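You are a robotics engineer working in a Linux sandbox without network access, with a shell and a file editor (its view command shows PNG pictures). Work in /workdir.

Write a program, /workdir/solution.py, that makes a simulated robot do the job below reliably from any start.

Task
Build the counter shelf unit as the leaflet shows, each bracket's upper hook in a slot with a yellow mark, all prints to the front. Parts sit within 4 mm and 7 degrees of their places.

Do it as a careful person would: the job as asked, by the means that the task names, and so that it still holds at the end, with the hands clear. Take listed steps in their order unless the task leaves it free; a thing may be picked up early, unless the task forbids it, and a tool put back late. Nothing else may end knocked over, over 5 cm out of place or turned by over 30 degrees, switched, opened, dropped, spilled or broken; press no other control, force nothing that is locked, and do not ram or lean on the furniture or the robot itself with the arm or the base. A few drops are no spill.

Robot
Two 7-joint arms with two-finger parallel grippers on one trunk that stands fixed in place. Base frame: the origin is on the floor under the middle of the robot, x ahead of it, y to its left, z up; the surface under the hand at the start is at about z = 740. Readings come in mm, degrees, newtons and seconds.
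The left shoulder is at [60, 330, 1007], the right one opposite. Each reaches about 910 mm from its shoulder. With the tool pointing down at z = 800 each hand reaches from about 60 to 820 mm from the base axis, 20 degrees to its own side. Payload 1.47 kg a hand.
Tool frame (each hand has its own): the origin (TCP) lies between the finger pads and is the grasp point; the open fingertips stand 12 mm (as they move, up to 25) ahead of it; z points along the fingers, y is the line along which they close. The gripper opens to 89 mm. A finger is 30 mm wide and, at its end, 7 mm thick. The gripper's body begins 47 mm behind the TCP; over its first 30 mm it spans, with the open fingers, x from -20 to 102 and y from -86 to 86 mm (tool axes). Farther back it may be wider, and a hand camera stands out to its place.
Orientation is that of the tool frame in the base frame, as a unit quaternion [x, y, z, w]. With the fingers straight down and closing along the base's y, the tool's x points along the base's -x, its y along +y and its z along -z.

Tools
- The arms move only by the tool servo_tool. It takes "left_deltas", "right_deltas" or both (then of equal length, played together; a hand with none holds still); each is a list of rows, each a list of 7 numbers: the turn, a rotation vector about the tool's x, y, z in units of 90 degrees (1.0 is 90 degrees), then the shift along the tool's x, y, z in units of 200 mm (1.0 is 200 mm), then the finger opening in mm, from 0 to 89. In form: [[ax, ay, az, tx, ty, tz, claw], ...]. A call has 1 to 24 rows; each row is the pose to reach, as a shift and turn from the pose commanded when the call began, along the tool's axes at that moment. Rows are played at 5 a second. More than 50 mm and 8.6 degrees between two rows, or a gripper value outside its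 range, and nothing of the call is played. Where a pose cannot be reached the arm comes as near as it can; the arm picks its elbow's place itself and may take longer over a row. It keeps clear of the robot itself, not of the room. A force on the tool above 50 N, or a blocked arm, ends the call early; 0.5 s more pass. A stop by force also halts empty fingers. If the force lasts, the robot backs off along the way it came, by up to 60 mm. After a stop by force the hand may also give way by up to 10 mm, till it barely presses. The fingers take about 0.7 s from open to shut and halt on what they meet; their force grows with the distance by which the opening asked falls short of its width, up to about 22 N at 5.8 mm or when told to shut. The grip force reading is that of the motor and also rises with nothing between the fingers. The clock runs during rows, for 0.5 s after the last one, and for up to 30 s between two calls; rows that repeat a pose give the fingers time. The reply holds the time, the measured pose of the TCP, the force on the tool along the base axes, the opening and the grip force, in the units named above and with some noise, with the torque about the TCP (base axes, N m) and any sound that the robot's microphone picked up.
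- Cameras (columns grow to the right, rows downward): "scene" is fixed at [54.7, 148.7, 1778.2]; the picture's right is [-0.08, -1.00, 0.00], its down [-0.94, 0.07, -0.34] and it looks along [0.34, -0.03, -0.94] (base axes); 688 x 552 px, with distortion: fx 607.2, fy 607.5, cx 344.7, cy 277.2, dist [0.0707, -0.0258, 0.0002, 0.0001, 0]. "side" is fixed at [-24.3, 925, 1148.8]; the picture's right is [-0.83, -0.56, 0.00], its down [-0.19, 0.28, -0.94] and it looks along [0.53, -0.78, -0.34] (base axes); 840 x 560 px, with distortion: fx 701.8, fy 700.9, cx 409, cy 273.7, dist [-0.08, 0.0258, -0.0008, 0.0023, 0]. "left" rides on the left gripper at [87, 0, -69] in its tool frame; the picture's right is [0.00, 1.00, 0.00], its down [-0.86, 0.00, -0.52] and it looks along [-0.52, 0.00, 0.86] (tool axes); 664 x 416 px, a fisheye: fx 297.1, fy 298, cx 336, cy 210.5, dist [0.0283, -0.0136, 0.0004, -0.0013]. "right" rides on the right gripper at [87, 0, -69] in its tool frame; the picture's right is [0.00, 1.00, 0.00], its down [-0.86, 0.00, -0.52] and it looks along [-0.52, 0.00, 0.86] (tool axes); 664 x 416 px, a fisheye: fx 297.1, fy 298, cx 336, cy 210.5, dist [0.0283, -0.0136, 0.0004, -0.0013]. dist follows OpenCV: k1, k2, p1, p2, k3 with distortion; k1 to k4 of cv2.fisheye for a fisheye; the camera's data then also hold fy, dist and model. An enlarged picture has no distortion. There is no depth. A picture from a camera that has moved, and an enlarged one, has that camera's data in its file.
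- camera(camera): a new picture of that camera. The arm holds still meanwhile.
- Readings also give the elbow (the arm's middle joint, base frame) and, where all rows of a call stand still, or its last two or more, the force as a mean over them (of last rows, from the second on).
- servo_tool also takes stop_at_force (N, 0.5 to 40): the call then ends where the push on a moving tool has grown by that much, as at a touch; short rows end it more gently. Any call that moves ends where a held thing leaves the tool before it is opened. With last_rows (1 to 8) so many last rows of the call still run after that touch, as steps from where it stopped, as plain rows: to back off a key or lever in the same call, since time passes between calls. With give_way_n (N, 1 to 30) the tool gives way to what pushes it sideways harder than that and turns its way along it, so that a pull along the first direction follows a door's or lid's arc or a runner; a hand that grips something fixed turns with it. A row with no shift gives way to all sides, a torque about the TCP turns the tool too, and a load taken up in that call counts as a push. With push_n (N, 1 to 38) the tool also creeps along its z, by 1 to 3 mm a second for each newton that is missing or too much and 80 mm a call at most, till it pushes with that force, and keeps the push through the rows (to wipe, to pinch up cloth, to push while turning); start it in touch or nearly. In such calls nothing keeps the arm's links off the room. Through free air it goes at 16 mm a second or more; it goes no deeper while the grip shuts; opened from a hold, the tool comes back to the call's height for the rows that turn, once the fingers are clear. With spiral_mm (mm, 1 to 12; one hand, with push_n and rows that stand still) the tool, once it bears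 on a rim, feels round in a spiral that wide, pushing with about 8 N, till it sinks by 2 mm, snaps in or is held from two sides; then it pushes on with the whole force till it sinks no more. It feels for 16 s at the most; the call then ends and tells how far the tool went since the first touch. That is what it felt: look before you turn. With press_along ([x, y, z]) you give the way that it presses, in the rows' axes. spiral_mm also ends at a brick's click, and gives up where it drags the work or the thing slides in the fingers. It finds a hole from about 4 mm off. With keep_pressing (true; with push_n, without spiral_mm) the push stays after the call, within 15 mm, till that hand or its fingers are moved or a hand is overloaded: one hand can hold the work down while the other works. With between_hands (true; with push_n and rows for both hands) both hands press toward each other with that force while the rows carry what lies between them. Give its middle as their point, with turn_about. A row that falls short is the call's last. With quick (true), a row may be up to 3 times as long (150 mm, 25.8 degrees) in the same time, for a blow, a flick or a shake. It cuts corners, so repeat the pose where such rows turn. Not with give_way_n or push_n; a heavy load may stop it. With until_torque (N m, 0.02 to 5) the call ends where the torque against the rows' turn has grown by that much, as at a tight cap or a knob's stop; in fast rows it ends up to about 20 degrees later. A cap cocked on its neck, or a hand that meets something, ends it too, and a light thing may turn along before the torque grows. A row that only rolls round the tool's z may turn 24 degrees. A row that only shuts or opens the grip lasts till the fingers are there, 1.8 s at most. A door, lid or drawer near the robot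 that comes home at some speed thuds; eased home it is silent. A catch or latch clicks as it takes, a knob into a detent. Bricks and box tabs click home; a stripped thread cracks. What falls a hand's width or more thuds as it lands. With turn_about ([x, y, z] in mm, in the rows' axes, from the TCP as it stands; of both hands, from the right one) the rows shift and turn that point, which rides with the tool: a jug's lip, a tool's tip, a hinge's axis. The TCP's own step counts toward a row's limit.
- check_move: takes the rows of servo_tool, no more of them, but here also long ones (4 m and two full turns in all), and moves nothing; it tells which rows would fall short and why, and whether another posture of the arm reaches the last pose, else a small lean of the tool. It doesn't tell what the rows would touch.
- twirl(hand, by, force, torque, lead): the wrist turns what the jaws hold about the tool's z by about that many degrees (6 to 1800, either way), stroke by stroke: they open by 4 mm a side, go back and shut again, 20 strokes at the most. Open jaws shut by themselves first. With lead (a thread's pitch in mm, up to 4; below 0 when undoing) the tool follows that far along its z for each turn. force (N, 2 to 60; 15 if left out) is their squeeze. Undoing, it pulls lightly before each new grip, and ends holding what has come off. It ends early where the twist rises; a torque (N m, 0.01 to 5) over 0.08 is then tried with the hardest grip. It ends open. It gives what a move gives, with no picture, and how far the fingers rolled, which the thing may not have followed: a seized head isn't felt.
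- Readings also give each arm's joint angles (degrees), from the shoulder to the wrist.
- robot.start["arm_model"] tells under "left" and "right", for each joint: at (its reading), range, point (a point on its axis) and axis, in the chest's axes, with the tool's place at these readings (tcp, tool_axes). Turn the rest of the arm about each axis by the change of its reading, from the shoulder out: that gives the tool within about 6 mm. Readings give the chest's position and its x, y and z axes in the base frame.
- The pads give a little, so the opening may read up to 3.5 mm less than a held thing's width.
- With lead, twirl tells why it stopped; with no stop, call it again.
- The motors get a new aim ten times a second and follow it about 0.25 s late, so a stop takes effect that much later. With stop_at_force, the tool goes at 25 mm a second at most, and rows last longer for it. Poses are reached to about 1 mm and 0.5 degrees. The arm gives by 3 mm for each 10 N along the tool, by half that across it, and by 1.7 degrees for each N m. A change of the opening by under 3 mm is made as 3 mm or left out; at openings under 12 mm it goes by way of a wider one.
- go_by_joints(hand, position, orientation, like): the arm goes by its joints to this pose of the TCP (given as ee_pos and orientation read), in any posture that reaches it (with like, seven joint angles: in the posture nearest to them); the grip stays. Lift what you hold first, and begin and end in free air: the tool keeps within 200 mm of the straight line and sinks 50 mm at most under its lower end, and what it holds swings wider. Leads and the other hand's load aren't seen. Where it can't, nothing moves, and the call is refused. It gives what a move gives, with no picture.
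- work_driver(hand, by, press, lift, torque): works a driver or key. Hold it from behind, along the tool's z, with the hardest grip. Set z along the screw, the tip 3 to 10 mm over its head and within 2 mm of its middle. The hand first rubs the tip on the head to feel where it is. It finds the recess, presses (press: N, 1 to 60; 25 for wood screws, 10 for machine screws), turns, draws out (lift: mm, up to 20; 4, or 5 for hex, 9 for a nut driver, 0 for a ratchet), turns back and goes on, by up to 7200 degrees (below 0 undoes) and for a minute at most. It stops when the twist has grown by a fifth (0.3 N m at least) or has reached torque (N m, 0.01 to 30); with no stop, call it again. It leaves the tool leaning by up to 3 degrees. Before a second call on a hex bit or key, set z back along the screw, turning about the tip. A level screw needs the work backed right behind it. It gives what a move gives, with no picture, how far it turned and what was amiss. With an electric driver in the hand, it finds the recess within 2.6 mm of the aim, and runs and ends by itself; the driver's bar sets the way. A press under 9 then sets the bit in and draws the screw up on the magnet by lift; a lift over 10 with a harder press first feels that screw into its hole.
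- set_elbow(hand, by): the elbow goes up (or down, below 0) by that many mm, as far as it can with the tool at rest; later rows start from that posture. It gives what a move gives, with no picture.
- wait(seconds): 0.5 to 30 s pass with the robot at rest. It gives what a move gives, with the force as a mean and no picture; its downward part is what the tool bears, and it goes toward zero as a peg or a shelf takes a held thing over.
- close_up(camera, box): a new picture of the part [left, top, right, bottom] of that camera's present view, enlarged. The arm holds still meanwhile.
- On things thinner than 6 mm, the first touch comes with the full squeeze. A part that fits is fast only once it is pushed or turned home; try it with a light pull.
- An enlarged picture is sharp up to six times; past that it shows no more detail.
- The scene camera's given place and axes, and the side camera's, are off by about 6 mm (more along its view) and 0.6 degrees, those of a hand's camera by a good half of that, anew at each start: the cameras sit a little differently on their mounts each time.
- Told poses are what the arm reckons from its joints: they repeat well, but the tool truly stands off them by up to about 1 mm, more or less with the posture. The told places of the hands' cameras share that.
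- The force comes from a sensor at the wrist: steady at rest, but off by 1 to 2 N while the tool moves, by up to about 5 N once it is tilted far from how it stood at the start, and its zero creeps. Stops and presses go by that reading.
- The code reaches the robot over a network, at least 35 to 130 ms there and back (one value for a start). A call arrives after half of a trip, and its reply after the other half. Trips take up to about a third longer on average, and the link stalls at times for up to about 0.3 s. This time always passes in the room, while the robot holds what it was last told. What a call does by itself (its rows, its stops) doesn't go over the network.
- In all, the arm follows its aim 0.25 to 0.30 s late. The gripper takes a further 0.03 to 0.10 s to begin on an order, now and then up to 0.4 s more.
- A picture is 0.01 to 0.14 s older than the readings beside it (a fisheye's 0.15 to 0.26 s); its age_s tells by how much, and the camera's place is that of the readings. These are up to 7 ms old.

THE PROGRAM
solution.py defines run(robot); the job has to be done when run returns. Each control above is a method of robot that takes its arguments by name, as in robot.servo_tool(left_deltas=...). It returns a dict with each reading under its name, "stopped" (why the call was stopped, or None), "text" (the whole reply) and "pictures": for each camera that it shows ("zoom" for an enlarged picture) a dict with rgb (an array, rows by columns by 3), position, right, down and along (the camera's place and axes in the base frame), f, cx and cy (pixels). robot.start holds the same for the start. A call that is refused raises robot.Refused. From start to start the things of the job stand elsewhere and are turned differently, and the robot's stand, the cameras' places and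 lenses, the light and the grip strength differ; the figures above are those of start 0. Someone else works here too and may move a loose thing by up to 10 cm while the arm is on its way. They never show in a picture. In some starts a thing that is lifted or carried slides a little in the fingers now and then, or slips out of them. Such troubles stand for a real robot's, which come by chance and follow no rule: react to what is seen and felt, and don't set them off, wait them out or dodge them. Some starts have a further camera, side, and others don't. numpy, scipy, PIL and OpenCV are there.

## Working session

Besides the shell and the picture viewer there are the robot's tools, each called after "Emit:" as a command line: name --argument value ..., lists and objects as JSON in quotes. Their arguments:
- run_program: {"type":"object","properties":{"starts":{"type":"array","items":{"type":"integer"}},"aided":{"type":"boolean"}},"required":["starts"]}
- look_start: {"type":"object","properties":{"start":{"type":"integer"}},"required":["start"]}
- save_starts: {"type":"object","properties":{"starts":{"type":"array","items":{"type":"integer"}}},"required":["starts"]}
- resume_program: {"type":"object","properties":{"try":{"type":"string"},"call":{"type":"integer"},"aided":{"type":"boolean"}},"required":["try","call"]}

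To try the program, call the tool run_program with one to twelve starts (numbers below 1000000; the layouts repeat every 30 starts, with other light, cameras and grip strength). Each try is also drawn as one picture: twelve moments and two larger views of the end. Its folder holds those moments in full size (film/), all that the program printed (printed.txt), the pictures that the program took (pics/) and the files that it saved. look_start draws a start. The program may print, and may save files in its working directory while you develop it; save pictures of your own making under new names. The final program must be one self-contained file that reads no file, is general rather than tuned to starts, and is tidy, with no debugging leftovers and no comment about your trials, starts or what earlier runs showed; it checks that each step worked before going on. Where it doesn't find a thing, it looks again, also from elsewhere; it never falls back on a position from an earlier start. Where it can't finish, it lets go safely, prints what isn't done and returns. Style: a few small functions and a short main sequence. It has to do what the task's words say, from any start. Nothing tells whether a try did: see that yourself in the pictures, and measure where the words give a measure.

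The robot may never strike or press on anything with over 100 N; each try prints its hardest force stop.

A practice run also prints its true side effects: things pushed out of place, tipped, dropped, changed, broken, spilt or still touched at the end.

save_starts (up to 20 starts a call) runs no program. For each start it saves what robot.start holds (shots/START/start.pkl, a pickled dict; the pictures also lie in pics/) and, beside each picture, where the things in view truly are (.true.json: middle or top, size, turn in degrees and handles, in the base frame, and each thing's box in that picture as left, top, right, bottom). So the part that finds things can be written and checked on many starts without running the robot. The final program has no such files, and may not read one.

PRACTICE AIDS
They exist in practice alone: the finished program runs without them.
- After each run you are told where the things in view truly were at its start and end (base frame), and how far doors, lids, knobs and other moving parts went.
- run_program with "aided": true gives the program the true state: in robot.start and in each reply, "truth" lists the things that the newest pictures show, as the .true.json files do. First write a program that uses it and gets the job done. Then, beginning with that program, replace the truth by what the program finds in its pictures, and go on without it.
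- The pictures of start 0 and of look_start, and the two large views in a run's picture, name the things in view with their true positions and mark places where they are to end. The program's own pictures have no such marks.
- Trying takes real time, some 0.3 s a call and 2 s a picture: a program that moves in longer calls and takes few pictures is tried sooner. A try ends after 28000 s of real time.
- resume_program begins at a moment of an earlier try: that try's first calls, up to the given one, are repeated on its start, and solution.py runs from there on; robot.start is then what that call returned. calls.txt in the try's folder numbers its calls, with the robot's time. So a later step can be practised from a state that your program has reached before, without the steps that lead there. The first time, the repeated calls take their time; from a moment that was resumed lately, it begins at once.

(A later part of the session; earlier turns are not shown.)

```bash
cd /workdir; cat src/g_bench.py
```

```text
# ---------------------------------------------------------------- the bench

SURVEY = [(380, -300, 0), (610, -280, 0), (600, -30, 0), (380, -50, 0), (170, -170, 60),
          (380, 460, 0), (610, 430, 0), (610, 170, 0), (380, 200, 0), (170, 130, -60)]
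NEAR_EDGE = np.array([(0, -400, 0), (0, 400, 0)])
GAZES = np.array([pose(rz=side) @ pose(rx=roll) @ tool_pose((0, 0, 0), 0, lean)
                  for side in range(0, 360, 20) for lean in range(-40, 71, 10) for roll in (-30, -15, 0, 15, 30)])


class Bench:
    """The hands, and what is known of the things before them."""

    def __init__(self, robot):
        self.hands = [Hand(robot, "left"), Hand(robot, "right")]
        self.hands[0].mate, self.hands[1].mate = self.hands[::-1]
        self.loose, self.built, self.fixed = [], [], []
        self.area, self.floor, self.outset = NEAR_EDGE, TABLE + POST_TOP, None

    def things(self):
        return self.loose + self.built + self.fixed

    def holder(self):
        return next((hand for hand in self.hands if hand.load), None)

    def missing(self, counts):
        """How many things of each kind are not accounted for."""
        there = [t.kind for t in self.things() + [hand.load for hand in self.hands if hand.load]]
        return {kind: count - there.count(kind) for kind, count in counts.items() if count > there.count(kind)}

    def relief(self, hand=None, without=None):
        """What a hand has to keep clear of; that takes in the other hand while it holds something."""
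        afloat = apply(hand.mate.pose, hand.mate.points()) if hand and hand.mate.load else None
        return Relief([t for t in self.things() if t is not without], self.area, self.floor, afloat)

    def travel(self, hand, goal):
        """Bring a hand through free air to a pose, or as near as it gets."""
        for _ in range(2):
            arrived = hand.play(route(hand, goal, self.relief(hand)))
            if hand.stopped:
                raise Trouble("the hand was stopped on its way")
            hand.raise_elbow()
            if arrived:
                break
            print("   short", hand.name, vector(inv(goal) @ hand.pose).round(), hand.joints)  #D

    def withdraw(self, hand, way, least=0):
        """Draw a hand back in a straight line until it is clear."""
        poses = [pose(*way * (least + more)) @ hand.pose for more in range(0, 200, 10)]
        merit = crowding(hand, poses, hand.points(), self.relief(hand)).clip(1) + 5 * (strain(hand, poses) > 1)
        hand.move(poses[merit.argmin()], 5, stop_at_force=12)

    def park(self, hand):
        if norm(vector(inv(hand.home) @ hand.pose)) > 10:
            self.travel(hand, hand.home)
            self.unwind(hand)

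    def unwind(self, hand):
        """Get an arm that has wound itself up back into its usual posture, by stages if need be."""
        for attempt in range(200):
            off = np.subtract(hand.POSTURE, hand.joints)
            if np.abs(off).max() < (10 if attempt else 75):
                break
            joints = hand.joints + off * (RANDOM.choice([0, 0.3, 0.6, 1], 7) if attempt % 3 else 1)
            path = np.array([hand.reckon(stage) for stage in np.linspace(hand.joints, joints, 20)])
            aloft = gaps(path[2:, :3, 3], box((150, 650), 800, (1060, 1550))[None]).max() < 0
            if aloft and not crowding(hand, path[2:], hand.points(), self.relief(hand)).any():
                print("  unwind", hand.name, hand.joints, joints.round())  #D
                hand.swing(joints)

    def retreat(self):
        """Draw both hands back from whatever they are at and park them, an empty one first."""
        hands = sorted(self.hands, key=lambda hand: (bool(hand.load), -hand.pose[2, 3]))
        for hand in hands:
            self.withdraw(hand, -hand.pose[:3, 2] if hand.mate.load else UP)
        for hand in hands:
            self.park(hand)

    def go(self, hand, goal):
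        """Travel, with the other hand out of the way."""
        self.park(hand.mate)
        self.travel(hand, goal)

    def overview(self, shift=0.0):
        """Pictures of the table from above, each taken by the free hand that gets there more easily."""
        views = []
        for x, y, side in SURVEY:
            goal = tool_pose((x - abs(shift) / 2, y + shift, 1160), side, 25)
            hand = min(self.hands, key=lambda h: (bool(h.load), -h.side * y))
            if hand.side * y > 0 or strain(hand, goal)[0] < 0.9:
                hand.claw = 89.0
                self.go(hand, goal)
                views.append(hand.look())
        return views

    def gaze(self, hand, target, azimuth, slope, side=None, mate_path=None):
        """An easy pose whose camera sees a point from about the given direction, or None."""
        relief, points = self.relief(), hand.points()
        for steeper, far in sorted(itertools.product((0, 10, 20, 30), (280, 340, 410, 480)), key=lambda c: 8 * c[0] + c[1]):
            back = (pose(rz=azimuth) @ pose(ry=-min(slope + steeper, 88)))[:3, 0]
            sight = -back @ GAZES[:, :3, :3] @ CAMERA[:3, :3]
            framed = (np.abs(sight[:, 0]) < 0.45) & (sight[:, 1] > -0.4) & (sight[:, 1] < 0.03) & (sight[:, 2] > 0)
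            poses, sight = GAZES[framed], sight[framed]
            poses[:, :3, 3] = target + far * back - poses[:, :3, :3] @ CAMERA[:3, 3]
            turn, effort = poses[:, :3, 0] @ (hand.pose if side is None else pose(rz=side))[:3, 0], strain(hand, poses)
            cost = 2 * effort + (3 if side is not None else 0.5) * (1 - turn) + poses[:, 2, 2] - 6 * sight[:, 2]
            good = (effort < 0.8) & (np.abs(hand.posture(poses)[4]) < 160)
            good &= arm_gap(hand, poses, hand.mate.home if mate_path is None else mate_path) > 240
            best = poses[good][np.argsort(cost[good])[:25]]
            best = best[crowding(hand, best, points, relief) == 0] if len(best) else best
            if len(best):
                return best[0]
        return None

    def close_ups(self, thing):
        """Close-ups of a thing by the nearer free hand: from its two sides, and a third if it does not rest as usual."""
        hand = min(self.hands, key=lambda h: (bool(h.load), norm(thing.middle() - h.shoulder) - 60 * h.side))
        count, margin, views = (2, 0, []) if at_rest(thing) else (3, 15, [])
        for turn in (20, 200, -70, 110, -30, 150):
            goal = self.gaze(hand, thing.middle(), heading(thing.pose[:3, 1]) + turn, 50) if len(views) < count else None
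            if goal is not None:
                self.go(hand, goal)
                views.append(hand.look(thing.corners(margin)))
        if not views:
            raise Lost(f"the {thing.kind} cannot be looked at")
        return views

    def peer(self, hand, thing, focus):
        """Close-ups of a thing near some points, from either side of where the hand is, without turning it."""
        start, relief, points = hand.pose, self.relief(hand), hand.points()
        along = unit(np.cross(UP - 0.3 * start[:3, 2], start[:3, 1]))
        axes = np.transpose([along, start[:3, 1], np.cross(start[:3, 1], along)])
        edges = apply(thing.pose, thing.shape.edges.mean(1))
        edges = edges[np.all((edges > focus.min(0) - 1) & (edges < focus.max(0) + 1), 1)][::3]

        def merit(tool):
            view = hand.view(tool)
            seen = view.sees(edges, [thing, *hiders(thing, self.things())]).mean()
            return seen / norm(view.camera()[:3, 3] - focus.mean(0)) / (1 + norm(tool[:3, 3] - start[:3, 3]) / 300)

        views = []
        for side in SIDES:
            shifts = itertools.product((-130, -65, 0, 65), (45 * side, 80 * side), (0, 40, 90))
            poses = np.array([pose(*axes @ shift) @ start for shift in shifts])
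            poses = poses[(strain(hand, poses) < 1) & (crowding(hand, poses, points, relief) <= 1)]
            self.travel(hand, max(poses, key=merit, default=start))
            views.append(hand.look(focus))
        self.travel(hand, start)
        return views

    def post_watcher(self, hand, path):
        """Bring the other hand to where it sees, from the side of one finger, what a hand holds along a path."""
        watcher, loads = hand.mate, [Thing(hand.load.kind, tool @ hand.load.pose) for tool in path]
        target = np.mean([load.middle() for load in loads], 0)

        def merit(tool):
            view = watcher.view(tool)
            seen = [view.sees(apply(load.pose, load.shape.edges[::5, 0]), [load, *self.things()]).mean() for load in loads]
            ray = view.camera()[:3, 3] - target
            return np.mean(seen) * (0.3 + abs(unit(ray) @ hand.pose[:3, 1])) / np.sqrt(norm(ray))

        azimuths = heading(hand.pose[:3, 1]) + np.array([-65, -45, -22, 0, 22, 45, 65]) + RANDOM.uniform(-8, 8)
        poses = [self.gaze(watcher, target, azimuth, 30, mate_path=path) for azimuth in (*azimuths, *azimuths + 180)]
        poses = [tool for tool in poses if tool is not None]
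        if poses:
            self.travel(watcher, max(poses, key=merit))


def find_base(views):
    """The base, or None.  It is judged by each picture alone, since the cameras' seats may not be known yet."""
    def merit(base):
        return np.mean([fit(base, [view], [], leeway(base, 4, 2)).match for view in nearest_views(views, base, 5)])

    best = sorted(find_resting(views, "base", 1, []), key=lambda found: -found[0])[:5]
    score, base = max(((merit(base), base) for _, base in best), key=lambda found: found[0], default=(0, None))
    return base if score > FOUND else None


def follow_base(bench, views):
    """If the base has been moved, so has whatever is built on it."""
    base, posts = bench.built[0], bench.built[1:3]
    if bench.built[3:] and all(fit(post, nearest_views(views, post, 5), hiders(post, bench.built), leeway(post, 1, 1)).match > FOUND
                               for post in posts):
        return
    found = fit(base, nearest_views(views, base, 5), bench.built[1:], leeway(base, 4, 2))
    if found.match < FOUND and (guess := find_base(views)) and distance(guess, base) < 180:
        move = guess.pose @ inv(base.pose)
        riders = [Thing(t.kind, move @ t.pose) for t in bench.built[1:]]
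        found = fit(guess, nearest_views(views, guess, 5), riders, leeway(guess, 2, 1))
    if found.match > FOUND and distance(found, base) > 4:
        move = found.pose @ inv(base.pose)
        for thing in bench.built:
            thing.pose = move @ thing.pose


def count_parts(bench, views, seat):
    """Keep the loose things that the views still show and look for the rest; once work is on at a seat, anywhere."""
    follow_base(bench, views)
    for thing in list(bench.loose):
        found = fit(thing, nearest_views(views, thing, 5), hiders(thing, bench.things()), leeway(thing, 2, 1))
        if not thing.match or found.match < 0.38 or distance(found, thing) > 6:
            bench.loose.remove(thing)
            print("   gone", thing.kind, found.match, distance(found, thing))  #D
    for kind, count in bench.missing({**RACKS, **PARTS}).items():
        found = find_resting(views, kind, count, bench.things())
        if seat and kind in PARTS:
            found += find_strays(views, kind, count, bench.things(), bench.outset)
        if seat and kind == seat.kind:
            part = seat.seen(nearest_views(views, seat.filled(), 5), bench.things())
            found += [(part.match + 0.1, part)]
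        bench.loose += best_apart(found, count, bench.loose + bench.built)
    bench.area = np.vstack([bench.area, *(t.corners() for t in bench.built + bench.loose if t.kind not in RACKS)])
    bench.floor = TABLE + POST_TOP * ("upright" in bench.missing(PARTS))
    print([(t.kind[:3], round(t.match, 2), *t.middle().round().astype(int).tolist()) for t in bench.things()], bench.missing(PARTS))  #D


def look_round(bench, views, seat=None):
    """Count the parts, with more pictures from other places as long as any are missing."""
    for shift in np.array([0, 70, -70]) + (RANDOM.uniform(-25, 25) if seat else 0):
        if shift or not views:
            views += bench.overview(shift)
        count_parts(bench, views, seat)
        if not bench.missing(PARTS):
            break


def seat_camera(bench, hand, views):
    """Learn how a camera sits on its hand by looking at the base from all round."""
    base = Thing("base", bench.built[0].pose)
    views = [view for view in views if view.hand is hand and view.sees(base.corners(), []).all()]
    away = heading(base.middle() - hand.shoulder)
    for spin, azimuth in ((-130, -150), (-45, -100), (45, 100), (130, 150)):
        goal = bench.gaze(hand, base.middle(), away + azimuth, 65, away + spin)
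        if goal is not None:
            bench.go(hand, goal)
            views.append(hand.look(base.corners()))
    calibrate(hand, base, views, bench.loose)
    bench.built[0].pose = base.pose


def take_stock(bench):
    """Find the base, the leaflet and every part: roughly at first, and anew once the cameras' seats are known."""
    for hand in bench.hands:
        hand.shift((0, 0, 1130 - hand.pose[2, 3]))
    views = []
    for shift in (0, 70, -70):
        views += bench.overview(shift)
        if base := find_base(views):
            break
    else:
        raise Trouble("the base is not to be seen")
    bench.built = [base]
    count_parts(bench, views, None)
    bench.fixed = [find_leaflet(views, base, bench.things())]
    for hand in bench.hands:
        seat_camera(bench, hand, views)
    bench.loose, bench.area = [], NEAR_EDGE
    look_round(bench, views)
    bench.fixed = [find_leaflet(views, base, bench.built + bench.loose)]
    bench.outset = views[:len(SURVEY)], [Thing(t.kind, t.pose) for t in bench.things()]
```

```bash
cd /workdir; cat src/h_grasp.py
```

```text
# ---------------------------------------------------------------- grasps and seats

class Grasp:
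    """Fingers that straddle a part from a point on its border, their lowest corner that deep.

    They may come at it rolled about their width; the part then swings into line as they shut."""

    def __init__(self, border, depth, side, lean, width, play, cost=0.0, roll=0):
        tip = border @ tool_pose((0, 0, 15 * abs(np.sin(np.radians(lean))) - depth), side, lean)
        self.pose, self.depth, self.width = tip @ pose(z=-fingertip(width)), depth, width
        self.aim = tip @ pose(z=-depth / 2, rx=roll) @ pose(z=depth / 2 - fingertip(width))
        self.wedge = depth * abs(np.sin(np.radians(roll)))
        self.claw, self.cost = min(round(width + play + self.wedge), 89), cost + abs(lean) / 25 + abs(roll) / 15


@functools.cache
def grasps_from_above(kind):
    """The grasps with which a part is best set into its place."""
    top = SHAPES[kind].bounds[1, 2]
    if kind == "upright":
        return [Grasp(pose(z=top), 48, side, lean, 34 if side % 180 else 20, 26, 0.5 * bool(side % 180))
                for side in (0, 90, 180, 270) for lean in range(-30, 61, 10)]
    if kind == "shelf":
        return [Grasp(pose(0, y, 30), 14, side, lean, 80, 9, -y / 20)
                for y in (0, -8, -15) for side in (90, 270) for lean in range(-20, 21, 5)]
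    depths, middle, shifts, steepest = {
        "fence": ([13], 0, (0, 20, 45), 20), "divider": ([19], 0, (0, 10), 40), "bracket": ([20], -48, (0, 12), 40),
        "panel": ([38, 29, 20, 14], 0, (0, 20, 40, 55, 66), 45), "header": ([38], 0, (0, 20, 40, 60), 40)}[kind]
    return sound(kind, [Grasp(pose(middle + x, 0, top), depth, side, lean, 4 if kind == "header" else 3, 13 if depths[0] < 25 else 20,
                              abs(x) / 25 + (depths[0] - depth) / 6)
                        for depth in depths for x in {*shifts, *np.negative(shifts)} for side in (0, 180)
                        for lean in range(-steepest, steepest + 1, 5)])


@functools.cache
def grasps_anyhow(kind):
    """Further grasps for a part that lies down: across its width, and round any stretch of its border."""
    if kind == "shelf":
        return []
    if kind == "upright":
        return [Grasp(pose(z=z, rz=face) @ pose(y=-10, rx=90), 19, side, lean, 20 if face % 180 else 34, 20, abs(z - 116) / 60, roll)
                for z in (70, 116, 160) for face in range(0, 360, 90) for side in (90, 270)
                for lean in (-30, 0, 30) for roll in (-25, 0, 25)]
    (x0, y0, z0), (x1, y1, z1) = SHAPES[kind].boxes[0] if kind == "header" else SHAPES[kind].bounds
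    middle, half, thick = pose((x0 + x1) / 2, 0, (z0 + z1) / 2), np.array([x1 - x0, z1 - z0]) / 2, y1 - y0
    grasps = []
    for edge in range(4):
        length, reach = half if edge % 2 == 0 else half[::-1]
        axes = middle @ pose(ry=90 * edge)
        outline = apply(inv(axes), SHAPES[kind].edges[:, 0])
        for x in np.linspace(12 - length, length - 12, int(length / 8) + 1) if reach < 36 else ():
            across = outline[np.abs(outline[:, 0] - x) < 15, 2]
            centre, width = axes @ pose(x, 0, (across.min() + across.max()) / 2), round(np.ptp(across), 1)
            grasps += [Grasp(centre @ pose(rz=face) @ pose(y=y0, rx=90), thick + deeper, 0, 0, width, 12,
                             abs(x) / 60 - deeper / 10 + abs(2 * reach - width) / 8) for face in (0, 180) for deeper in (0, 6)]
        for x, depth, side, lean, roll in itertools.product(np.linspace(-length, length, int(length / 15) + 2), (14, 26), (0, 180),
                                                           (-45, -20, 0, 20, 45), (-45, -25, 0, 25, 45)):
            grasps.append(Grasp(axes @ pose(x, 0, reach), depth, side, lean, thick, 14, abs(x) / 90 + (26 - depth) / 12, roll))
    return sound(kind, grasps)


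def sound(kind, grasps):
    """Those grasps in which the pads get a good hold and the rest of the hand stays clear of the part."""
    body = skin(SHAPES[kind].boxes, 5)
    return [grasp for grasp in grasps if purchase(kind, inv(grasp.pose)) > 200
            and gaps(apply(inv(grasp.aim), body), np.vstack([BODY, finger_boxes(grasp.claw)])).min() > 3]


@functools.cache
def face_points(kind):
    return skin(SHAPES[kind].boxes, 3)


def purchase(kind, load):
    """About how many square mm of a part, given in the tool's frame, lie between the pads."""
    x, _, z = apply(load, face_points(kind)).T
    return 4 * np.sum((np.abs(x) < 15) & (np.abs(z - 7) < 18.5))


def symmetries(kind):
    """The ways round in which a part is just the same."""
    return flips(kind) if kind in ("panel", "divider") else [np.eye(4)]


class Seat:
    """A part's place: a pose over one carrier or between two.

    The way in lists x, y, z and cant from that pose: where the hand waits, the mouth, any corners, and the end.
    It ends a little below home, to be felt, or above it if the part is to slide down the rest by itself."""

    SPREADS = {"base": (1.5, 1.5, 0.8, 0.1, 0.1, 0.4), "upright": (1.2, 1.2, 0.8, 0.5, 0.5, 1.2), "shelf": (2, 2, 2, 1.5, 0.6, 0.7),
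               "panel": (1.5, 1.5, 3, 0.6, 0.6, 0.5), "header": (2, 2, 3, 1.5, 1, 0.6), "bracket": (1.5, 1.5, 3, 2, 2, 3),
               "fence": (2, 1.5, 3, 2, 1, 0.6), "divider": (2, 1.5, 3, 2, 2, 1.5)}

    def __init__(self, name, carriers, offset, way, height=0.0):
        self.name, self.kind, self.carriers, self.offset, self.height = name, name.split()[-1], carriers, offset, height
        self.way, self.part = np.array(way, float), None
        self.end = np.array([0, 0, max(way[-1][2], 0), 0])

    def pose(self):
        points = [apply(t.pose, (0, 0, self.height)) for t in self.carriers]
        along = points[1] - points[0] if len(points) > 1 else self.carriers[0].pose[:3, 0]
        return pose(*np.mean(points, 0), rz=heading(along)) @ self.offset

    def filled(self):
        return Thing(self.kind, self.pose())

    def seen(self, views, things):
        """The part in the seat as the views show it, with no match at all if it is not home."""
        found = fit(self.filled(), views, hiders(self.filled(), things), self.SPREADS[self.kind])
        note(self.filled(), found, views, "seated")  #D
        found.match *= bool(np.all(np.abs(vector(inv(self.pose()) @ found.pose)) < (6, 4, 4, 6, 4, 4)))
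        return found

    def tool(self, load, stop):
        """The tool's pose that brings a load, given in the tool's frame, to a stop on the way."""
        return self.pose() @ pose(*stop[:3], ry=stop[3]) @ inv(load)

    def reached(self, hand):
        """The shift from the seat at which the hand holds its load."""
        return apply(inv(self.pose()), hand.held()[0].pose[:3, 3])

    def nudge(self, hand, by, step, force):
        """Shift the load along the seat's axes; False if it meets something."""
        return hand.shift(self.pose()[:3, :3] @ by, step, stop_at_force=force)

    def focus(self, carrier):
        """The corners of the space in which the part meets a carrier."""
        if carrier.kind == "upright":
            return apply(carrier.pose, list(itertools.product((-25, 25), (-25, 25), (self.height - 50, self.height + 15))))
        return self.filled().corners(25)


# ---------------------------------------------------------------- choosing hands and grasps

def burden(hand, poses, claw, relief):
    """The cost of holding the hand at these poses: high if it only just can, infinite if it cannot."""
    if (effort := strain(hand, poses).max()) > 1.08 or (tight := crowding(hand, poses, bare_hand(claw), relief).max()) == 4:
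        return np.inf
    spin, broken = np.abs(hand.posture(poses)[4]).max(), crowding(hand, poses, bare_hand(claw, 45), relief).max()
    shun = sum(5 * np.exp(-norm(vector(inv(bad) @ poses[0]) / [90, 90, 90, 20, 20, 20]) ** 2) for bad in hand.shunned)
    return 3 * effort ** 3 + (0, 0.2, 1.5, 9, 9)[broken] + max(0, spin - 150) / 30 + shun + 20 * (effort > 1 or tight == 3)


def taking_cost(hand, part, grasp, relief):
    tool = part.pose @ grasp.aim
    if tool[2, 2] > -0.1:
        return np.inf
    return grasp.cost + burden(hand, [tool, tool @ pose(z=-30), tool @ pose(z=-70), pose(z=70) @ tool], grasp.claw, relief)


def setting_cost(hand, seat, load, claw, relief):
    """The cost of setting a load, given in the tool's frame, and that load named the better way round for it."""
    def cost(named):
        poses = [seat.tool(named, stop) for stop in (seat.end, *seat.way[:-1], (0, 0, 45, 0))]
        return burden(hand, poses, claw, relief) if poses[0][2, 2] < 0.1 else np.inf

    return min(((cost(load @ turn), load @ turn) for turn in symmetries(seat.kind)), key=lambda option: option[0])


def settings(bench, seat):
    """For each hand, the grasps from above with which it can set a part, cheapest first."""
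    relief = bench.relief()
    costs = {hand: [(setting_cost(hand, seat, inv(grasp.pose), grasp.claw, relief)[0], grasp) for grasp in grasps_from_above(seat.kind)]
             for hand in bench.hands}
    return {hand: sorted((c for c in options if c[0] < np.inf), key=lambda c: c[0] + c[1].cost) for hand, options in costs.items()}


def takeovers(kind, load, claw, options):
    """Of grasps with their costs, those that leave room for a hand that holds the load; with the load named to suit."""
    giver = np.vstack([BODY, finger_boxes(claw)])
    for (cost, grasp), turn in itertools.product(options, symmetries(kind)):
        tool = load @ turn @ grasp.pose
        if tool[2, 2] < 0.53 and norm(tool[:3, 3]) > 30:
            passes = (pose(z=ahead) @ tool @ pose(z=-back) for ahead, back in ((0, 0), (0, 25), (0, 55), (25, 0), (55, 0)))
            if all(gaps(apply(place, bare_hand(grasp.claw, -1)), giver).min() > 5 for place in passes):
                yield cost + grasp.cost, grasp, load @ turn


def meeting(giver, tool, claw, relief):
    """An easy pose for the giver, at which the other hand can come to a pose in the giver's frame; None if there is none."""
    poses = np.tile(np.eye(4), (4000, 1, 1))
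    poses[:, :3, :3], poses[:, :3, 3] = Rotation.random(4000, RANDOM).as_matrix(), RANDOM.uniform((330, -90, 1000), (540, 90, 1200), (4000, 3))
    arms = (giver, poses), (giver.mate, poses @ tool), (giver.mate, poses @ tool @ pose(z=-130))
    costs = sum(strain(hand, path) + (np.abs(hand.posture(path)[4]) / 150) ** 4 + 0.5 * path[:, 2, 2] for hand, path in arms)
    heels = [(path @ pose(z=-247))[:, 1, 3] for _, path in arms]
    for k in np.argsort(costs + 9 * (giver.side * (heels[0] - heels[1]) < 200))[:60]:
        if all(strain(hand, path[k])[0] < 0.8 and not crowding(hand, path[k], points, relief)[0]
               for (hand, path), points in zip(arms, (giver.points(), *[np.vstack([bare_hand(claw), 2 * LIMB])] * 2))):
            return poses[k]
    return None


def onward_cost(hand, seat, grasp, relief, options):
    """The cost of getting a part from a grasp into its seat: directly, or by way of the other hand."""
    load = inv(grasp.pose)
    twice = 8 if grasps_anyhow(seat.kind) else np.inf
    handed = next(takeovers(seat.kind, load, grasp.claw, options[hand.mate][:150]), (twice,))[0] + 4
    return min(handed, setting_cost(hand, seat, load, grasp.claw, relief)[0] + 2)


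def choose(bench, seat):
    """The part, hand and grasp that get a seat filled most easily.  A part that has fallen goes first."""
    options, plans, whole = settings(bench, seat), [], bench.relief()
    if not any(options.values()):
        raise Trouble(f"the place of the {seat.name} is out of reach")
    for part in sorted((t for t in bench.loose if t.kind == seat.kind), key=at_rest):
        relief, extra = bench.relief(without=part), 30 * at_rest(part)
        plans += [(extra + cost + taking_cost(hand, part, grasp, relief), part, hand, grasp)
                  for hand in bench.hands for cost, grasp in options[hand]]
        if min((plan[0] for plan in plans), default=np.inf) > extra + 12:
            takes = [(taking_cost(hand, part, grasp, relief), hand, grasp)
                     for hand in bench.hands for grasp in grasps_from_above(seat.kind) + grasps_anyhow(seat.kind)]
            plans += [(extra + cost + onward_cost(hand, seat, grasp, whole, options), part, hand, grasp)
                      for cost, hand, grasp in sorted(takes, key=lambda take: take[0])[:25] if cost < np.inf]
    cost, *plan = min(plans, key=lambda plan: plan[0], default=(np.inf,))
    if cost == np.inf:
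        raise Lost(f"no {seat.kind} is within reach")
    print(" plan", plan[1].name, round(cost, 1), vector(plan[2].pose), plan[2].claw, plan[2].wedge)  #D
    return plan


def choose_takeover(bench, giver, seat):
    """A grasp for the other hand to set the part with or to give it back with, the load named to suit, and the meeting; or None."""
    options, relief = settings(bench, seat), bench.relief()

    def with_return():
        for grasp in sorted((g for g in grasps_anyhow(seat.kind) + grasps_from_above(seat.kind) if not g.wedge), key=lambda g: g.cost):
            for _, _, load in takeovers(seat.kind, giver.load.pose, giver.grasp.claw, [(0, grasp)]):
                if onward_cost(giver.mate, seat, grasp, relief, options) < 12:
                    yield 0, grasp, load

    for _, grasp, load in itertools.chain(takeovers(seat.kind, giver.load.pose, giver.grasp.claw, options[giver.mate]), with_return()):
        place = meeting(giver, load @ grasp.pose, grasp.claw, relief)
        if place is not None:
            return grasp, load, place
    return None
```

```bash
cd /workdir; cat src/i_work.py src/j_job.py
```

```text
# ---------------------------------------------------------------- taking and setting

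def refit(thing, views, others, spread):
    """Move a thing to where the views show it, if they take in its place at all."""
    found = fit(thing, views, others, spread)
    note(thing, found, views)  #D
    if 0 < found.match < FOUND:
        thing.match = 0.0
        raise Lost(f"the {thing.kind} is not where it was")
    thing.pose = found.pose


def right_way_round(part, turns, views, others, spread):
    """Of the part turned in several ways, the one that suits the views and has its print where it belongs."""
    guesses = [Thing(part.kind, part.pose @ turn) for turn in turns]
    fits = [fit(guess, views, others, spread(guess)) for guess in guesses]
    print("  inspect", part.kind, [(round(t.match, 2), round(float(printed(t, views, others)), 2)) for t in fits])  #D
    return max(fits, key=lambda t: credit(t, views, others) + printed(t, views, others) + 0.02 * (t is fits[0]))


def inspect(bench, part):
    """Look at a loose part from both sides and settle which way round it is."""
    views, others, turns = bench.close_ups(part), hiders(part, bench.things()), flips(part.kind)
    if not at_rest(part):
        part.pose = puzzle_out(part, views, others, 12).pose
    if at_rest(part):
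        turns = turns[:len(turns) // 2]
    elif len(symmetries(part.kind)) > 1:
        turns = [max(turns, key=lambda turn: (part.pose @ turn)[2, 2])]
    part.pose = right_way_round(part, turns, views, others, lambda t: leeway(t, 4, 10 if t.kind == "upright" else 2)).pose
    refit(part, views, others, leeway(part, 1, 1))
    if part.kind == "upright":
        part.marks = yellowness(part, views, others)
    part.inspected = True


def seize(bench, hand, part, grasp):
    """Bring the fingers round a part and shut them.  Gives the part's pose in the tool's frame."""
    def tool(back):
        return part.pose @ grasp.aim @ pose(z=-back)

    hand.claw, hand.grasp, others = grasp.claw, grasp, hiders(part, bench.things())
    bench.travel(hand, tool(70))
    refit(part, bench.peer(hand, part, part.corners()), others, leeway(part, 3, 1.5))
    hand.close_in(tool(grasp.depth + 15))
    refit(Thing(part.kind, part.pose), [hand.look(part.corners())], others, leeway(part, 0.7, 0.5))
    if hand.move(tool(4), 4, stop_at_force=6):
        hand.move(tool(-6 if grasp.depth < 10 else 0), 2, stop_at_force=5)
    if norm(apply(inv(hand.pose), tool(0)[:3, 3]).clip((-9, -9, 0))) > 4:
        let_go(bench, hand, -hand.pose[:3, 2])
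        raise Trouble(f"the fingers did not get round the {part.kind}")
    if hand.stopped:
        hand.move(hand.pose @ pose(z=fingertip(grasp.claw) - fingertip(grasp.width) - 1))
    hand.grip(0)
    off = vector(inv(hand.pose) @ tool(0)) * [1, 0, 1, 0, 1, 0]
    print("  gripped", hand.opening, hand.force, off)  #D
    if not -min(4, grasp.width / 2) < hand.opening - grasp.width < min(3, grasp.width / 2) + grasp.wedge:
        part.match = 0.0
        let_go(bench, hand, -hand.pose[:3, 2])
        raise Lost(f"the {part.kind} is not between the fingers")
    return pose(*off) @ inv(grasp.pose)


def take(bench, hand, part, grasp):
    """Grip a loose part and lift it out.  One that had fallen has to be looked at again in the hand."""
    bench.park(hand.mate)
    held = seize(bench, hand, part, grasp)
    bench.loose.remove(part)
    hand.load, part.inspected, part.pose = part, at_rest(part) or not grasps_anyhow(part.kind), held
    rises = [pose(z=up) @ hand.pose for up in range(50, 320, 15)]
    clear = rises[np.argmax(crowding(hand, rises, apply(held, skin(part.shape.boxes)), bench.relief()) < 3)]
    if not hand.move(clear, 4, stop_at_force=12) and hand.stopped:
        let_go(bench, hand, -hand.pose[:3, 2])
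        raise Lost(f"the {part.kind} did not come along")


def let_go(bench, hand, way):
    hand.load = None
    hand.grip(hand.grasp.claw)
    bench.withdraw(hand, way, hand.grasp.depth + 25)


def slack(hand, stiff):
    """How far a load may have slid in the fingers, in its own axes; stiff is what the pads allow."""
    pinched = np.abs(hand.load.pose[1, :3]) > 0.7
    return np.r_[np.where(pinched, stiff, 1.6), np.where(pinched, 0.9, 0.7 * stiff)]


def hand_over(bench, giver, seat):
    """Let the other hand look at the part and, if it has to be held otherwise, take it over."""
    if not (plan := choose_takeover(bench, giver, seat)):
        lay_down(bench, giver)
        raise Lost(f"the {seat.kind} has to be taken anew")
    taker, (grasp, giver.load.pose, place) = giver.mate, plan
    bench.go(giver, place)
    taker.claw, part = grasp.claw, giver.held()[0]
    bench.travel(taker, part.pose @ grasp.pose @ pose(z=-130))
    views = bench.peer(taker, part, part.corners(25))
    found = locate(part, views, [], slack(giver, 0.6))
    found = right_way_round(found, flips(part.kind)[:4 if part.kind in ("fence", "bracket") else 1], views, [], lambda t: leeway(t, 1, 1))
    note(part, found, views, "shown")  #D
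    if found.match < FOUND:
        raise Trouble(f"the {part.kind} is not to be seen in the fingers")
    giver.load.pose, giver.load.inspected = inv(giver.pose) @ found.pose, True
    fitting = [load for _, _, load in takeovers(part.kind, giver.load.pose, giver.grasp.claw, [(0, grasp)])]
    as_thought = norm(found.corners() - part.corners(), axis=1).max() < 35 and fitting and np.allclose(fitting[0], giver.load.pose)
    if as_thought and not ready(bench, giver, seat):
        giver.load.pose = seize(bench, taker, found, grasp)
        taker.load = giver.load
        let_go(bench, giver, -giver.pose[:3, 2])


def watch(bench, hand, seat):
    """See with the other hand how the part lies in the fingers, against its carriers; whether it has slid or turned."""
    part, things = hand.held()[0], bench.things()
    view = hand.mate.look(np.vstack([part.corners(8), *map(seat.focus, seat.carriers)]))
    fits = [fit(c, [view], [part, *hiders(c, things)], (2, 2, 2, 0.05, 0.05, 0.05)) for c in seat.carriers]
    for c, found in zip(seat.carriers, fits):  #D
        note(c, found, [view], "ref")  #D
    errors = [found.middle() - c.middle() for c, found in zip(seat.carriers, fits) if found.match > FOUND]
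    view.tool = pose(*-np.sum(errors, 0) / len(errors)) @ view.tool if errors else view.tool
    found = locate(part, [view], things, slack(hand, 0.03))
    note(part, found, [view], "held")  #D
    hand.load.inspected = not 0 < found.match < FOUND - 0.07
    moved = found.match > FOUND and norm(found.corners() - part.corners(), axis=1).max() > 1.6
    if moved:
        hand.load.pose = inv(hand.pose) @ found.pose
    return moved


def ready(bench, hand, seat):
    """Whether the hand holds its part firmly, in a known way, and so that it can set it."""
    cost, _ = setting_cost(hand, seat, hand.load.pose, hand.grasp.claw, bench.relief())
    return hand.load.inspected and cost < np.inf and purchase(seat.kind, hand.load.pose) > 120


def line_up(hand, seat):
    """Close in on the mouth of a seat in short steps, each of which takes out some of the sideways error."""
    mouth, out = seat.way[1, :3], unit(seat.way[0, :3] - seat.way[1, :3])
    hand.close_in(seat.tool(hand.load.pose, seat.way[1] + np.r_[14 * out, 0]), hand.load.pose[:3, 3])
    for gap in (10, 7, 4.5, 2, 0):
        off = mouth + gap * out - seat.reached(hand)
        if not seat.nudge(hand, 0.45 * off + 0.55 * (off @ out) * out, 1.5, 2.5):
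            break
    print("   at", seat.reached(hand))  #D


def advance(hand, seat, last, stop):
    """Bring the load along one leg of a seat's way.  Where it meets a rim, tap round for the gap."""
    def left():
        return (stop[:3] - seat.reached(hand)) @ way

    way = unit(stop[:3] - last[:3])
    across, least, taps = np.linalg.svd(way[None])[2][1:], np.inf, 0
    while left() > 0 and taps < 8:
        if seat.nudge(hand, way * min(left(), 13), 1.0, 2.5) and left() > 1.5:
            seat.nudge(hand, way * left(), 4 if left() > 40 else 1.5, 5)
        print("  felt", stop, "at", seat.reached(hand), hand.force)  #D
        if left() < 3.5 - min(stop[2], 0):
            break
        if left() < least - 2.5:
            least, middle, taps = left(), seat.reached(hand), 0
        taps += 1
        aside = 0.8 * taps ** 0.5 * np.array([np.cos(2.4 * taps), np.sin(2.4 * taps)])
        seat.nudge(hand, -2 * way, 2, 7)
        seat.nudge(hand, (aside + across @ (middle - seat.reached(hand))) @ across, 2, 4)
    return taps < 8


def feel_in(hand, seat):
    """Follow the seat's way in by touch, as far as the load goes."""
    for last, stop in zip(seat.way[1:], seat.way[2:]):
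        if stop[3] != last[3]:
            pivot = seat.pose() @ pose(*seat.reached(hand))
            hand.move(pivot @ pose(ry=stop[3] - last[3]) @ inv(pivot) @ hand.pose, stop_at_force=7)
        if not advance(hand, seat, last, stop):
            break


def draw_out(hand, seat):
    for last, stop in zip(seat.way[::-1], seat.way[-2::-1]):
        advance(hand, seat, last, stop)


def put(bench, hand, seat):
    """Set what the hand holds into its seat, and let go only once it is seen to be home."""
    hand.load.pose = setting_cost(hand, seat, hand.load.pose, hand.grasp.claw, bench.relief())[1]
    bench.go(hand, seat.tool(hand.load.pose, seat.way[0]))
    for carrier in seat.carriers:
        refit(carrier, bench.peer(hand, carrier, seat.focus(carrier)), hiders(carrier, bench.things()), Seat.SPREADS[carrier.kind])
    bench.post_watcher(hand, [seat.tool(hand.load.pose, stop) for stop in seat.way[[0, 1, -1]]])
    for _ in range(4):
        watch(bench, hand, seat)
        if not ready(bench, hand, seat):
            raise Trouble(f"the {seat.kind} has slid too far in the fingers")
        line_up(hand, seat)
        if not watch(bench, hand, seat):
            feel_in(hand, seat)
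            watch(bench, hand, seat)
            if np.all(np.abs(seat.reached(hand) - seat.end[:3]) < (4, 4, 3.5)):
                break
        draw_out(hand, seat)
    else:
        raise Trouble(f"the {seat.name} does not go in")
    part, part.pose = hand.load, seat.pose()
    bench.loose.append(part)
    let_go(bench, hand, UP)
    bench.park(hand.mate)
    if not accept(bench, seat, part, bench.peer(hand, part, part.corners())):
        raise Lost(f"the {seat.name} is not in its place")


def accept(bench, seat, part, views):
    """Count a loose part as built in if the views show it home in the seat."""
    found = seat.seen(views, [t for t in bench.things() if t is not part])
    if found.match > FOUND:
        seat.part, part.pose = part, found.pose
        bench.loose.remove(part)
        bench.built.append(part)
    return seat.part is not None


def fetch(bench, seat):
    """Get a part for the seat into a hand, looked over and held so that it can be set."""
    while not bench.holder():
        part, hand, grasp = choose(bench, seat)
        if part.inspected or at_rest(part) and len(symmetries(part.kind)) > 1:
            take(bench, hand, part, grasp)
        else:
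            inspect(bench, part)
    for _ in range(5):
        if ready(bench, bench.holder(), seat):
            return bench.holder()
        hand_over(bench, bench.holder(), seat)
    raise Trouble(f"the {seat.kind} is not held so that it can be set")


def draw_near(bench):
    """If the base stands too far off for the hands, drag it nearer by its front channel, as far as there is room."""
    def remoteness(shift):
        return min(norm((apply(base.pose, (side * POST, 0, 0)) + shift - hand.shoulder)[:2]) for hand in bench.hands for side in SIDES)

    def cost(hand, grasp):
        return taking_cost(hand, base, grasp, relief) + taking_cost(hand, Thing("base", pose(*shift) @ base.pose), grasp, relief)

    base, relief = bench.built[0], Relief(bench.loose + bench.fixed, bench.area, TABLE, None)
    track = np.linspace(0.4, 1, 4)[:, None, None]
    footprint = apply(base.pose, skin([box(129, (-118, 20), (12, 12))], 3))
    shifts = [s for s in np.mgrid[-120:1:5, -60:61:5, :1].reshape(3, -1).T if relief.crowding(footprint + track * s).max() <= 2]
    shift = min(shifts, key=lambda s: max(remoteness(s), 600) + 0.2 * norm(s), default=np.zeros(3))
    if remoteness(0) > max(640, remoteness(shift) + 12):
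        grasps = [Grasp(pose(0, -104.9, 34.8), 12, side, lean, 10.3, 12) for side in (0, 180) for lean in range(-30, 31, 10)]
        hand, grasp = min(itertools.product(bench.hands, grasps), key=lambda plan: cost(*plan))
        bench.park(hand.mate)
        seize(bench, hand, base, grasp)
        hand.shift(shift + 4 * unit(shift), 6, stop_at_force=38)
        print("  dragged", shift, hand.pose[:3, 3], hand.force, hand.opening)  #D
        hand.shift(-4 * unit(shift))
        let_go(bench, hand, UP)
        for thing in bench.built:
            thing.pose = pose(*shift) @ thing.pose
        follow_base(bench, bench.overview())
        print("  base", vector(base.pose))  #D


def recover(bench, seat, trouble):
    """Draw the hands back after a trouble.  If something has gone astray, find out where everything is now."""
    for hand in bench.hands:
        hand.shunned += [] if isinstance(trouble, Lost) else [hand.pose]
    bench.retreat()
    if isinstance(trouble, Lost):
        look_round(bench, [], seat)
        for part in [t for t in bench.loose if t.kind == seat.kind and not at_rest(t)]:
            if not (distance(part, seat.filled()) < 10 and accept(bench, seat, part, bench.close_ups(part))):
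                inspect(bench, part)


def fill(bench, seat):
    """Fill a seat; after any trouble, recover and try again."""
    trouble = None
    for hand in bench.hands:
        hand.shunned = []
    for _ in range(8):
        try:
            if trouble:
                recover(bench, seat, trouble)
            if len(bench.built) <= 3 and not bench.holder():
                draw_near(bench)
            if not seat.part:
                put(bench, fetch(bench, seat), seat)
            return
        except Trouble as caught:
            print(f"{seat.name}: {caught}")
            trouble = caught
    raise Trouble(f"the {seat.name} could not be set")


def lay_down(bench, hand):
    """Lower what a hand holds onto a free spot of the table and let go of it."""
    low = apply(hand.pose, hand.points())[:, 2].min()
    relief, start = bench.relief(hand), frame((0, 0, hand.pose[2, 3] - low + TABLE + 26), hand.pose[:3, :3].T)
    spots = RANDOM.uniform((relief.brink + 50, -400, 0, 0, 0, -180), (750, 560, 0, 0, 0, 180), (6000, 6))
    poses = np.array([pose(*spot) @ start for spot in spots])
    poses = poses[(strain(hand, poses) < 0.9) & (np.abs(hand.posture(poses)[4]) < 175)]
    bench.go(hand, poses[np.argmin([crowding(hand, tool, hand.points(), relief) + strain(hand, tool) for tool in poses])])
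    hand.shift((0, 0, -60), 3, stop_at_force=4)
    let_go(bench, hand, UP)

# ---------------------------------------------------------------- the job

def marked_slots(bench, posts):
    """The heights of the two slots with a yellow mark.  If these have not shown yet, the uprights are looked at again."""
    for post in (None, *posts):
        if post:
            post.marks = yellowness(post, bench.close_ups(post), hiders(post, bench.things()))
        marked = SLOTS[np.maximum(posts[0].marks, posts[1].marks) > 0.7]
        if len(marked) == 2:
            return marked
    raise Trouble("the two yellow marks are not to be seen")


def leaflet(bench):
    """The seats in the leaflet's order; each is worked out once those before it are filled."""
    def drop(depth):
        return [(0, 0, depth + 28, 0), (0, 0, depth + 3, 0), (0, 0, -4, 0)]

    base = bench.built[0]
    sockets = [Seat(f"{name} upright", [base], pose(side * POST, 0, FLOOR), drop(35))
               for side, name in zip(SIDES, ("left", "right"))]
    yield from sockets
    yield Seat("bottom fence", [base], pose(0, -104.9, 23), drop(12))
    posts = [seat.part for seat in sockets]
    for name, depth, end in (("lower", 197, 20), ("upper", 100, -4)):
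        way = [(0, 0, depth + up, 1.6) for up in (30, 6, -20)] + [(0, 0, end, 0)]
        yield Seat(f"{name} panel", posts, pose(z=-depth), way, POST_TOP)
    for name, slot in zip(("lower", "upper"), marked_slots(bench, posts)):
        for side, post in zip(("left", "right"), posts):
            way = [(-38, 0, 7.4, 0), (-12, 0, 7.4, 0), (1.2, 0, 7.4, 0), (1.2, 0, -4, 0)]
            yield Seat(f"{name} {side} bracket", [post], pose(0, -10, 5.8, rz=90), way, slot)
        shelf = Seat(f"{name} shelf", posts, pose(0, -57.7, -6.2), [(0, -20, 38, 0), (0, 0, 15, 0), (0, 0, -4, 0)], slot)
        yield shelf
        yield Seat(f"{name} fence", [shelf.part], pose(0, -40.9, 17.4), drop(13))
        for side, x in (("left", -35), ("right", 35)):
            yield Seat(f"{name} {side} divider", [shelf.part], pose(x, 2.5, 18, rz=90), drop(12))
    yield Seat("header", posts, pose(z=-12), drop(12), POST_TOP)


def stand_down(bench):
    """Lay down what is still held and take the hands away."""
    try:
        bench.retreat()
        if bench.holder():
            lay_down(bench, bench.holder())
            bench.retreat()
    except Trouble as trouble:
        print(f"The hands could not be cleared: {trouble}.")


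def run(robot):
    bench = Bench(robot)
    begin(bench)  #D
    try:
        take_stock(bench)
        for seat in leaflet(bench):
            mark(bench, seat)  #D
            fill(bench, seat)
        print("The shelf unit is built.")
    except Trouble as trouble:
        left = collections.Counter(PARTS) - collections.Counter(t.kind for t in bench.built)
        print(f"Not done, as {trouble}. Still to be set: {', '.join(f'{n} x {kind}' for kind, n in left.items())}.")
    stand_down(bench)
```

```bash
cd /workdir; cat runs/034_start150/log.txt | cut -c1-260 | head -66; ls runs/034_start150; cat w/x10.py
```

```text
[('pla', 0.45, 419, -147, 748), ('sma', 0.5, 314, 123, 751), ('hol', 0.54, 553, 392, 750), ('she', 0.49, 466, 409, 757), ('she', 0.47, 296, 384, 756), ('pan', 0.59, 475, -146, 794), ('pan', 0.53, 420, -146, 795), ('fen', 0.52, 284, -149, 761), ('fen', 0.5, 367
[('pla', 0.59, 415, -146, 749), ('sma', 0.51, 310, 121, 752), ('hol', 0.59, 548, 390, 749), ('she', 0.5, 461, 407, 757), ('she', 0.5, 292, 382, 757), ('pan', 0.61, 473, -147, 794), ('pan', 0.57, 417, -147, 794), ('fen', 0.58, 280, -146, 761), ('fen', 0.54, 364
[('pla', 0.59), ('sma', 0.51), ('hol', 0.59), ('she', 0.5), ('she', 0.5), ('pan', 0.61), ('pan', 0.57), ('fen', 0.58), ('fen', 0.54), ('fen', 0.56), ('div', 0.48), ('div', 0.52), ('div', 0.49), ('div', 0.47), ('bra', 0.5), ('bra', 0.51), ('bra', 0.49), ('bra',
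== left upright call 64 t 132.0 cpu 78
 plan right 30.5 [ -4.31   0.   211.07 179.32  -0.    15.69] 46 0.0
  inspect upright [(0.66, 0.3), (0.34, -0.3), (0.61, -0.3), (0.34, -0.3)]
  fit  upright 0.66 [-0.11  0.17  0.05  0.06  0.04  0.02] v [18, 19]
 plan right 30.5 [ -4.31   0.   211.07 179.32  -0.    15.69] 46 0.0
  fit  upright 0.75 [ 0.16  0.16  0.04  0.06 -0.08  1.57] v [20, 21]
  fit  upright 0.68 [ 0.08  0.1  -0.    0.02 -0.   -0.09] v [22]
  gripped 19.9 [-0.4  0.4 -0.1] [-0.98 -0.    0.25 -0.    0.03  0.  ]
   [86] stop: stopped in row 4 (right hand): the held thing left the tool; the commanded pose 
left upright: the upright slipped from the fingers
   gone upright 0.20862360289760304 3.310214234733223
   stray upright 0.30 0.53 [627. -59. 769.] [641. -64. 767.]
   stray upright 0.29 0.62 [625. -70. 767.] [641. -67. 780.]
   stray upright 0.29 0.62 [624. -74. 774.] [641. -67. 780.]
   stray upright 0.29 0.50 [632. -57. 758.] [641. -63. 758.]
   stray upright 0.29 0.47 [632. -61. 772.] [638. -66. 773.]
   stray upright 0.29 0.47 [627. -58. 786.] [638. -66. 773.]
   stray upright 0.28 0.52 [635. -67. 760.] [641. -64. 768.]
   stray upright 0.28 0.47 [621. -68. 790.] [641. -67. 791.]
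   stray upright 0.28 0.44 [626. -61. 766.] [634. -65. 779.]
  fit seated upright 0.21 [-0.32  0.16 -0.    0.75  0.14 -0.17] v [31, 26, 30, 32, 28]
[('pla', 0.59, 415, -146, 749), ('sma', 0.51, 310, 121, 752), ('hol', 0.59, 548, 390, 749), ('she', 0.5, 461, 407, 757), ('she', 0.5, 292, 382, 757), ('pan', 0.61, 473, -147, 794), ('pan', 0.57, 417, -147, 794), ('fen', 0.58, 280, -146, 761), ('fen', 0.54, 364
   short left [-19.  -2.   4.  -4.   4.   7.] [175.4, -68.4, -93.3, 66.3, -80.2, 82.2, -6.5]
   short left [-19.  -2.   5.  -4.   4.   7.] [175.4, -68.4, -93.3, 66.3, -80.2, 82.2, -6.5]
  inspect upright [(0.59, 0.3), (0.38, -0.3), (0.56, 0.0), (0.37, -0.28), (0.47, 0.0), (0.35, -0.3), (0.46, 0.3), (0.34, -0.21)]
  fit  upright 0.59 [ 0.    0.    0.    0.   -0.    0.01] v [33, 34, 35]
   short left [-30. -11.  -0.   4.   2. -27.] [175.3, -71.2, -92.3, 68.4, -72.2, 79.8, 72.9]
   short left [-29. -12.  -1.   4.   2. -26.] [175.5, -69.9, -94.2, 68.1, -69.9, 78.6, 71.2]
  inspect upright [(0.57, 0.3), (0.39, 0.0), (0.57, 0.0), (0.38, 0.0), (0.51, 0.0), (0.39, 0.0), (0.49, 0.3), (0.38, 0.0)]
  fit  upright 0.57 [ 0.    0.    0.01 -0.   -0.    0.01] v [36, 37, 38]
 plan left 2.3 [  -0.    -15.17  211.72 -104.09 -104.09  -37.89] 60 0.0
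  fit  upright 0.68 [ 0.12 -0.07  0.38 -0.18 -0.13  0.05] v [39, 40]
  fit  upright 0.71 [ 0.12 -0.64 -0.18 -0.04 -0.02  0.47] v [41]
  gripped 33.9 [0.3 0.4 0.1] [ 0.05  0.   -0.69 -0.   -0.06  0.  ]
  inspect upright [(0.13, 0.0)]
  fit shown upright 0.13 [-0.17 -0.11  0.14  0.07 -0.1  -0.9 ] v [42, 43]
left upright: the upright is not to be seen in the fingers
  inspect upright [(0.15, 0.0)]
  fit shown upright 0.15 [-0.33  0.6   0.72  0.21 -0.3  -0.74] v [44, 45]
left upright: the upright is not to be seen in the fingers
  unwind left [104.2, 4.8, -148.7, 86.8, 2.6, 92.1, -4.6] [ 15.  -7. -52.  87.  -6.  92.   2.]
  unwind left [104.2, 4.8, -148.7, 86.8, 2.6, 92.1, -4.6] [104.  -7. -91.  87.   0.  92.  -1.]
  unwind left [104.8, -8.2, -90.1, 86.9, -1.2, 92.1, 0.7] [ 51.  -7. -79.  87.  -6.  92.   1.]
  unwind left [47.9, -4.9, -77.4, 86.9, -3.8, 92.0, -0.7] [ 15.  -7. -52.  87.  -6.  92.   2.]
  inspect upright [(0.15, 0.0)]
  fit shown upright 0.15 [ 0.1  -0.18 -1.33  0.95  0.05 -0.18] v [46, 47]
left upright: the upright is not to be seen in the fingers
   short left [ 0.  2.  4. -0. -0. -0.] [12.2, -6.7, -49.5, 87.8, -5.4, 91.4, 1.9]
  inspect upright [(0.16, 0.3)]
  fit shown upright 0.16 [-0.12  0.83 -0.89 -0.19 -0.05  1.29] v [48, 49]
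left upright: the upright is not to be seen in the fingers
  inspect upright [(0.14, 0.0)]
  fit shown upright 0.14 [-0.24  1.09  0.3  -0.39 -0.22 -1.16] v [50, 51]
left upright: the upright is not to be seen in the fingers
  inspect upright [(0.15, 0.0)]
  fit shown upright 0.15 [ 0.14 -0.01 -1.8   0.48  0.01  0.11] v [52, 53]
left upright: the upright is not to be seen in the fingers
   [254] stop: stopped in row 1 (left hand): the held thing left the tool; the commanded pose i
left upright: the upright slipped from the fingers
Not done, as the left upright could not be set. Still to be set: 2 x shelf, 2 x panel, 3 x fence, 4 x divider, 4 x bracket, 1 x header, 2 x upright.
calls 256 sim 579.2 real 1364 cpu 296
calls.txt
film
film.png
fits.pkl
log.txt
pics
printed.txt
solution.py
state_left_upright.pkl
truth.pkl
views.pkl

# ---- practice harness: let parts fall early in the carry, to exercise the recovery
_DROP={'plan':None,'rng':None,'odds':{'upright':.3,'fence':.45,'panel':.35,'divider':.3,'bracket':.2,'shelf':.25,'header':.6}}
_play0=Hand.play
def _play(self,path,claw=None,**o):
    p=_DROP['plan']
    if p and self.load and claw is None and len(path)>1:
        lift='stop_at_force' in o
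        if lift and p[0]=='carry': return _play0(self,path,claw,**o)
        _DROP['plan']=None; k=min(p[1],len(path)-1,21)
        steps=[vector(inv(self.pose)@q) for q in path[:k+2]]
        rows=[[*(s[3:]/90),*(s[:3]/200),0 if i<k else min(89,self.grasp.width+9)] for i,s in enumerate(steps)]
        kind,self.load=self.load.kind,None; self.claw=rows[-1][-1]
        self.call('servo_tool',**{self.name+'_deltas':rows},**o); self.call('wait',seconds=1.0)
        print('  DROP',kind,p,self.pose[:3,3].round())
        raise Lost(f'the {kind} was made to fall')
    return _play0(self,path,claw,**o)
Hand.play=_play
_fill0=fill
def fill(bench,seat):
    if _DROP['rng'] is None:
        b=bench.built[0].middle(); _DROP['rng']=np.random.default_rng(int(abs(bench.hands[0].mount[0])*1e6))
        if any(norm(b[:2]-q)<6 for q in QUIET): _DROP['odds']=dict.fromkeys(_DROP['odds'],0)
    r=_DROP['rng']; _DROP['plan']=None
    if r.random()<_DROP['odds'][seat.kind]: _DROP['plan']=('lift',int(r.integers(7,13))) if r.random()<.3 else ('carry',int(r.integers(1,11)))
    try: _fill0(bench,seat)
    except Trouble as t:
        if seat.kind not in('fence','divider'): raise
        print('SKIPPED: ',seat.name); _DROP['plan']=None; PARTS[seat.kind]-=1; stand_down(bench)
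        for x in [x for x in bench.loose if x.kind==seat.kind and not at_rest(x)]: bench.loose.remove(x); bench.fixed.append(x)
QUIET=[(544,154),(589,150),(710,114)]
```

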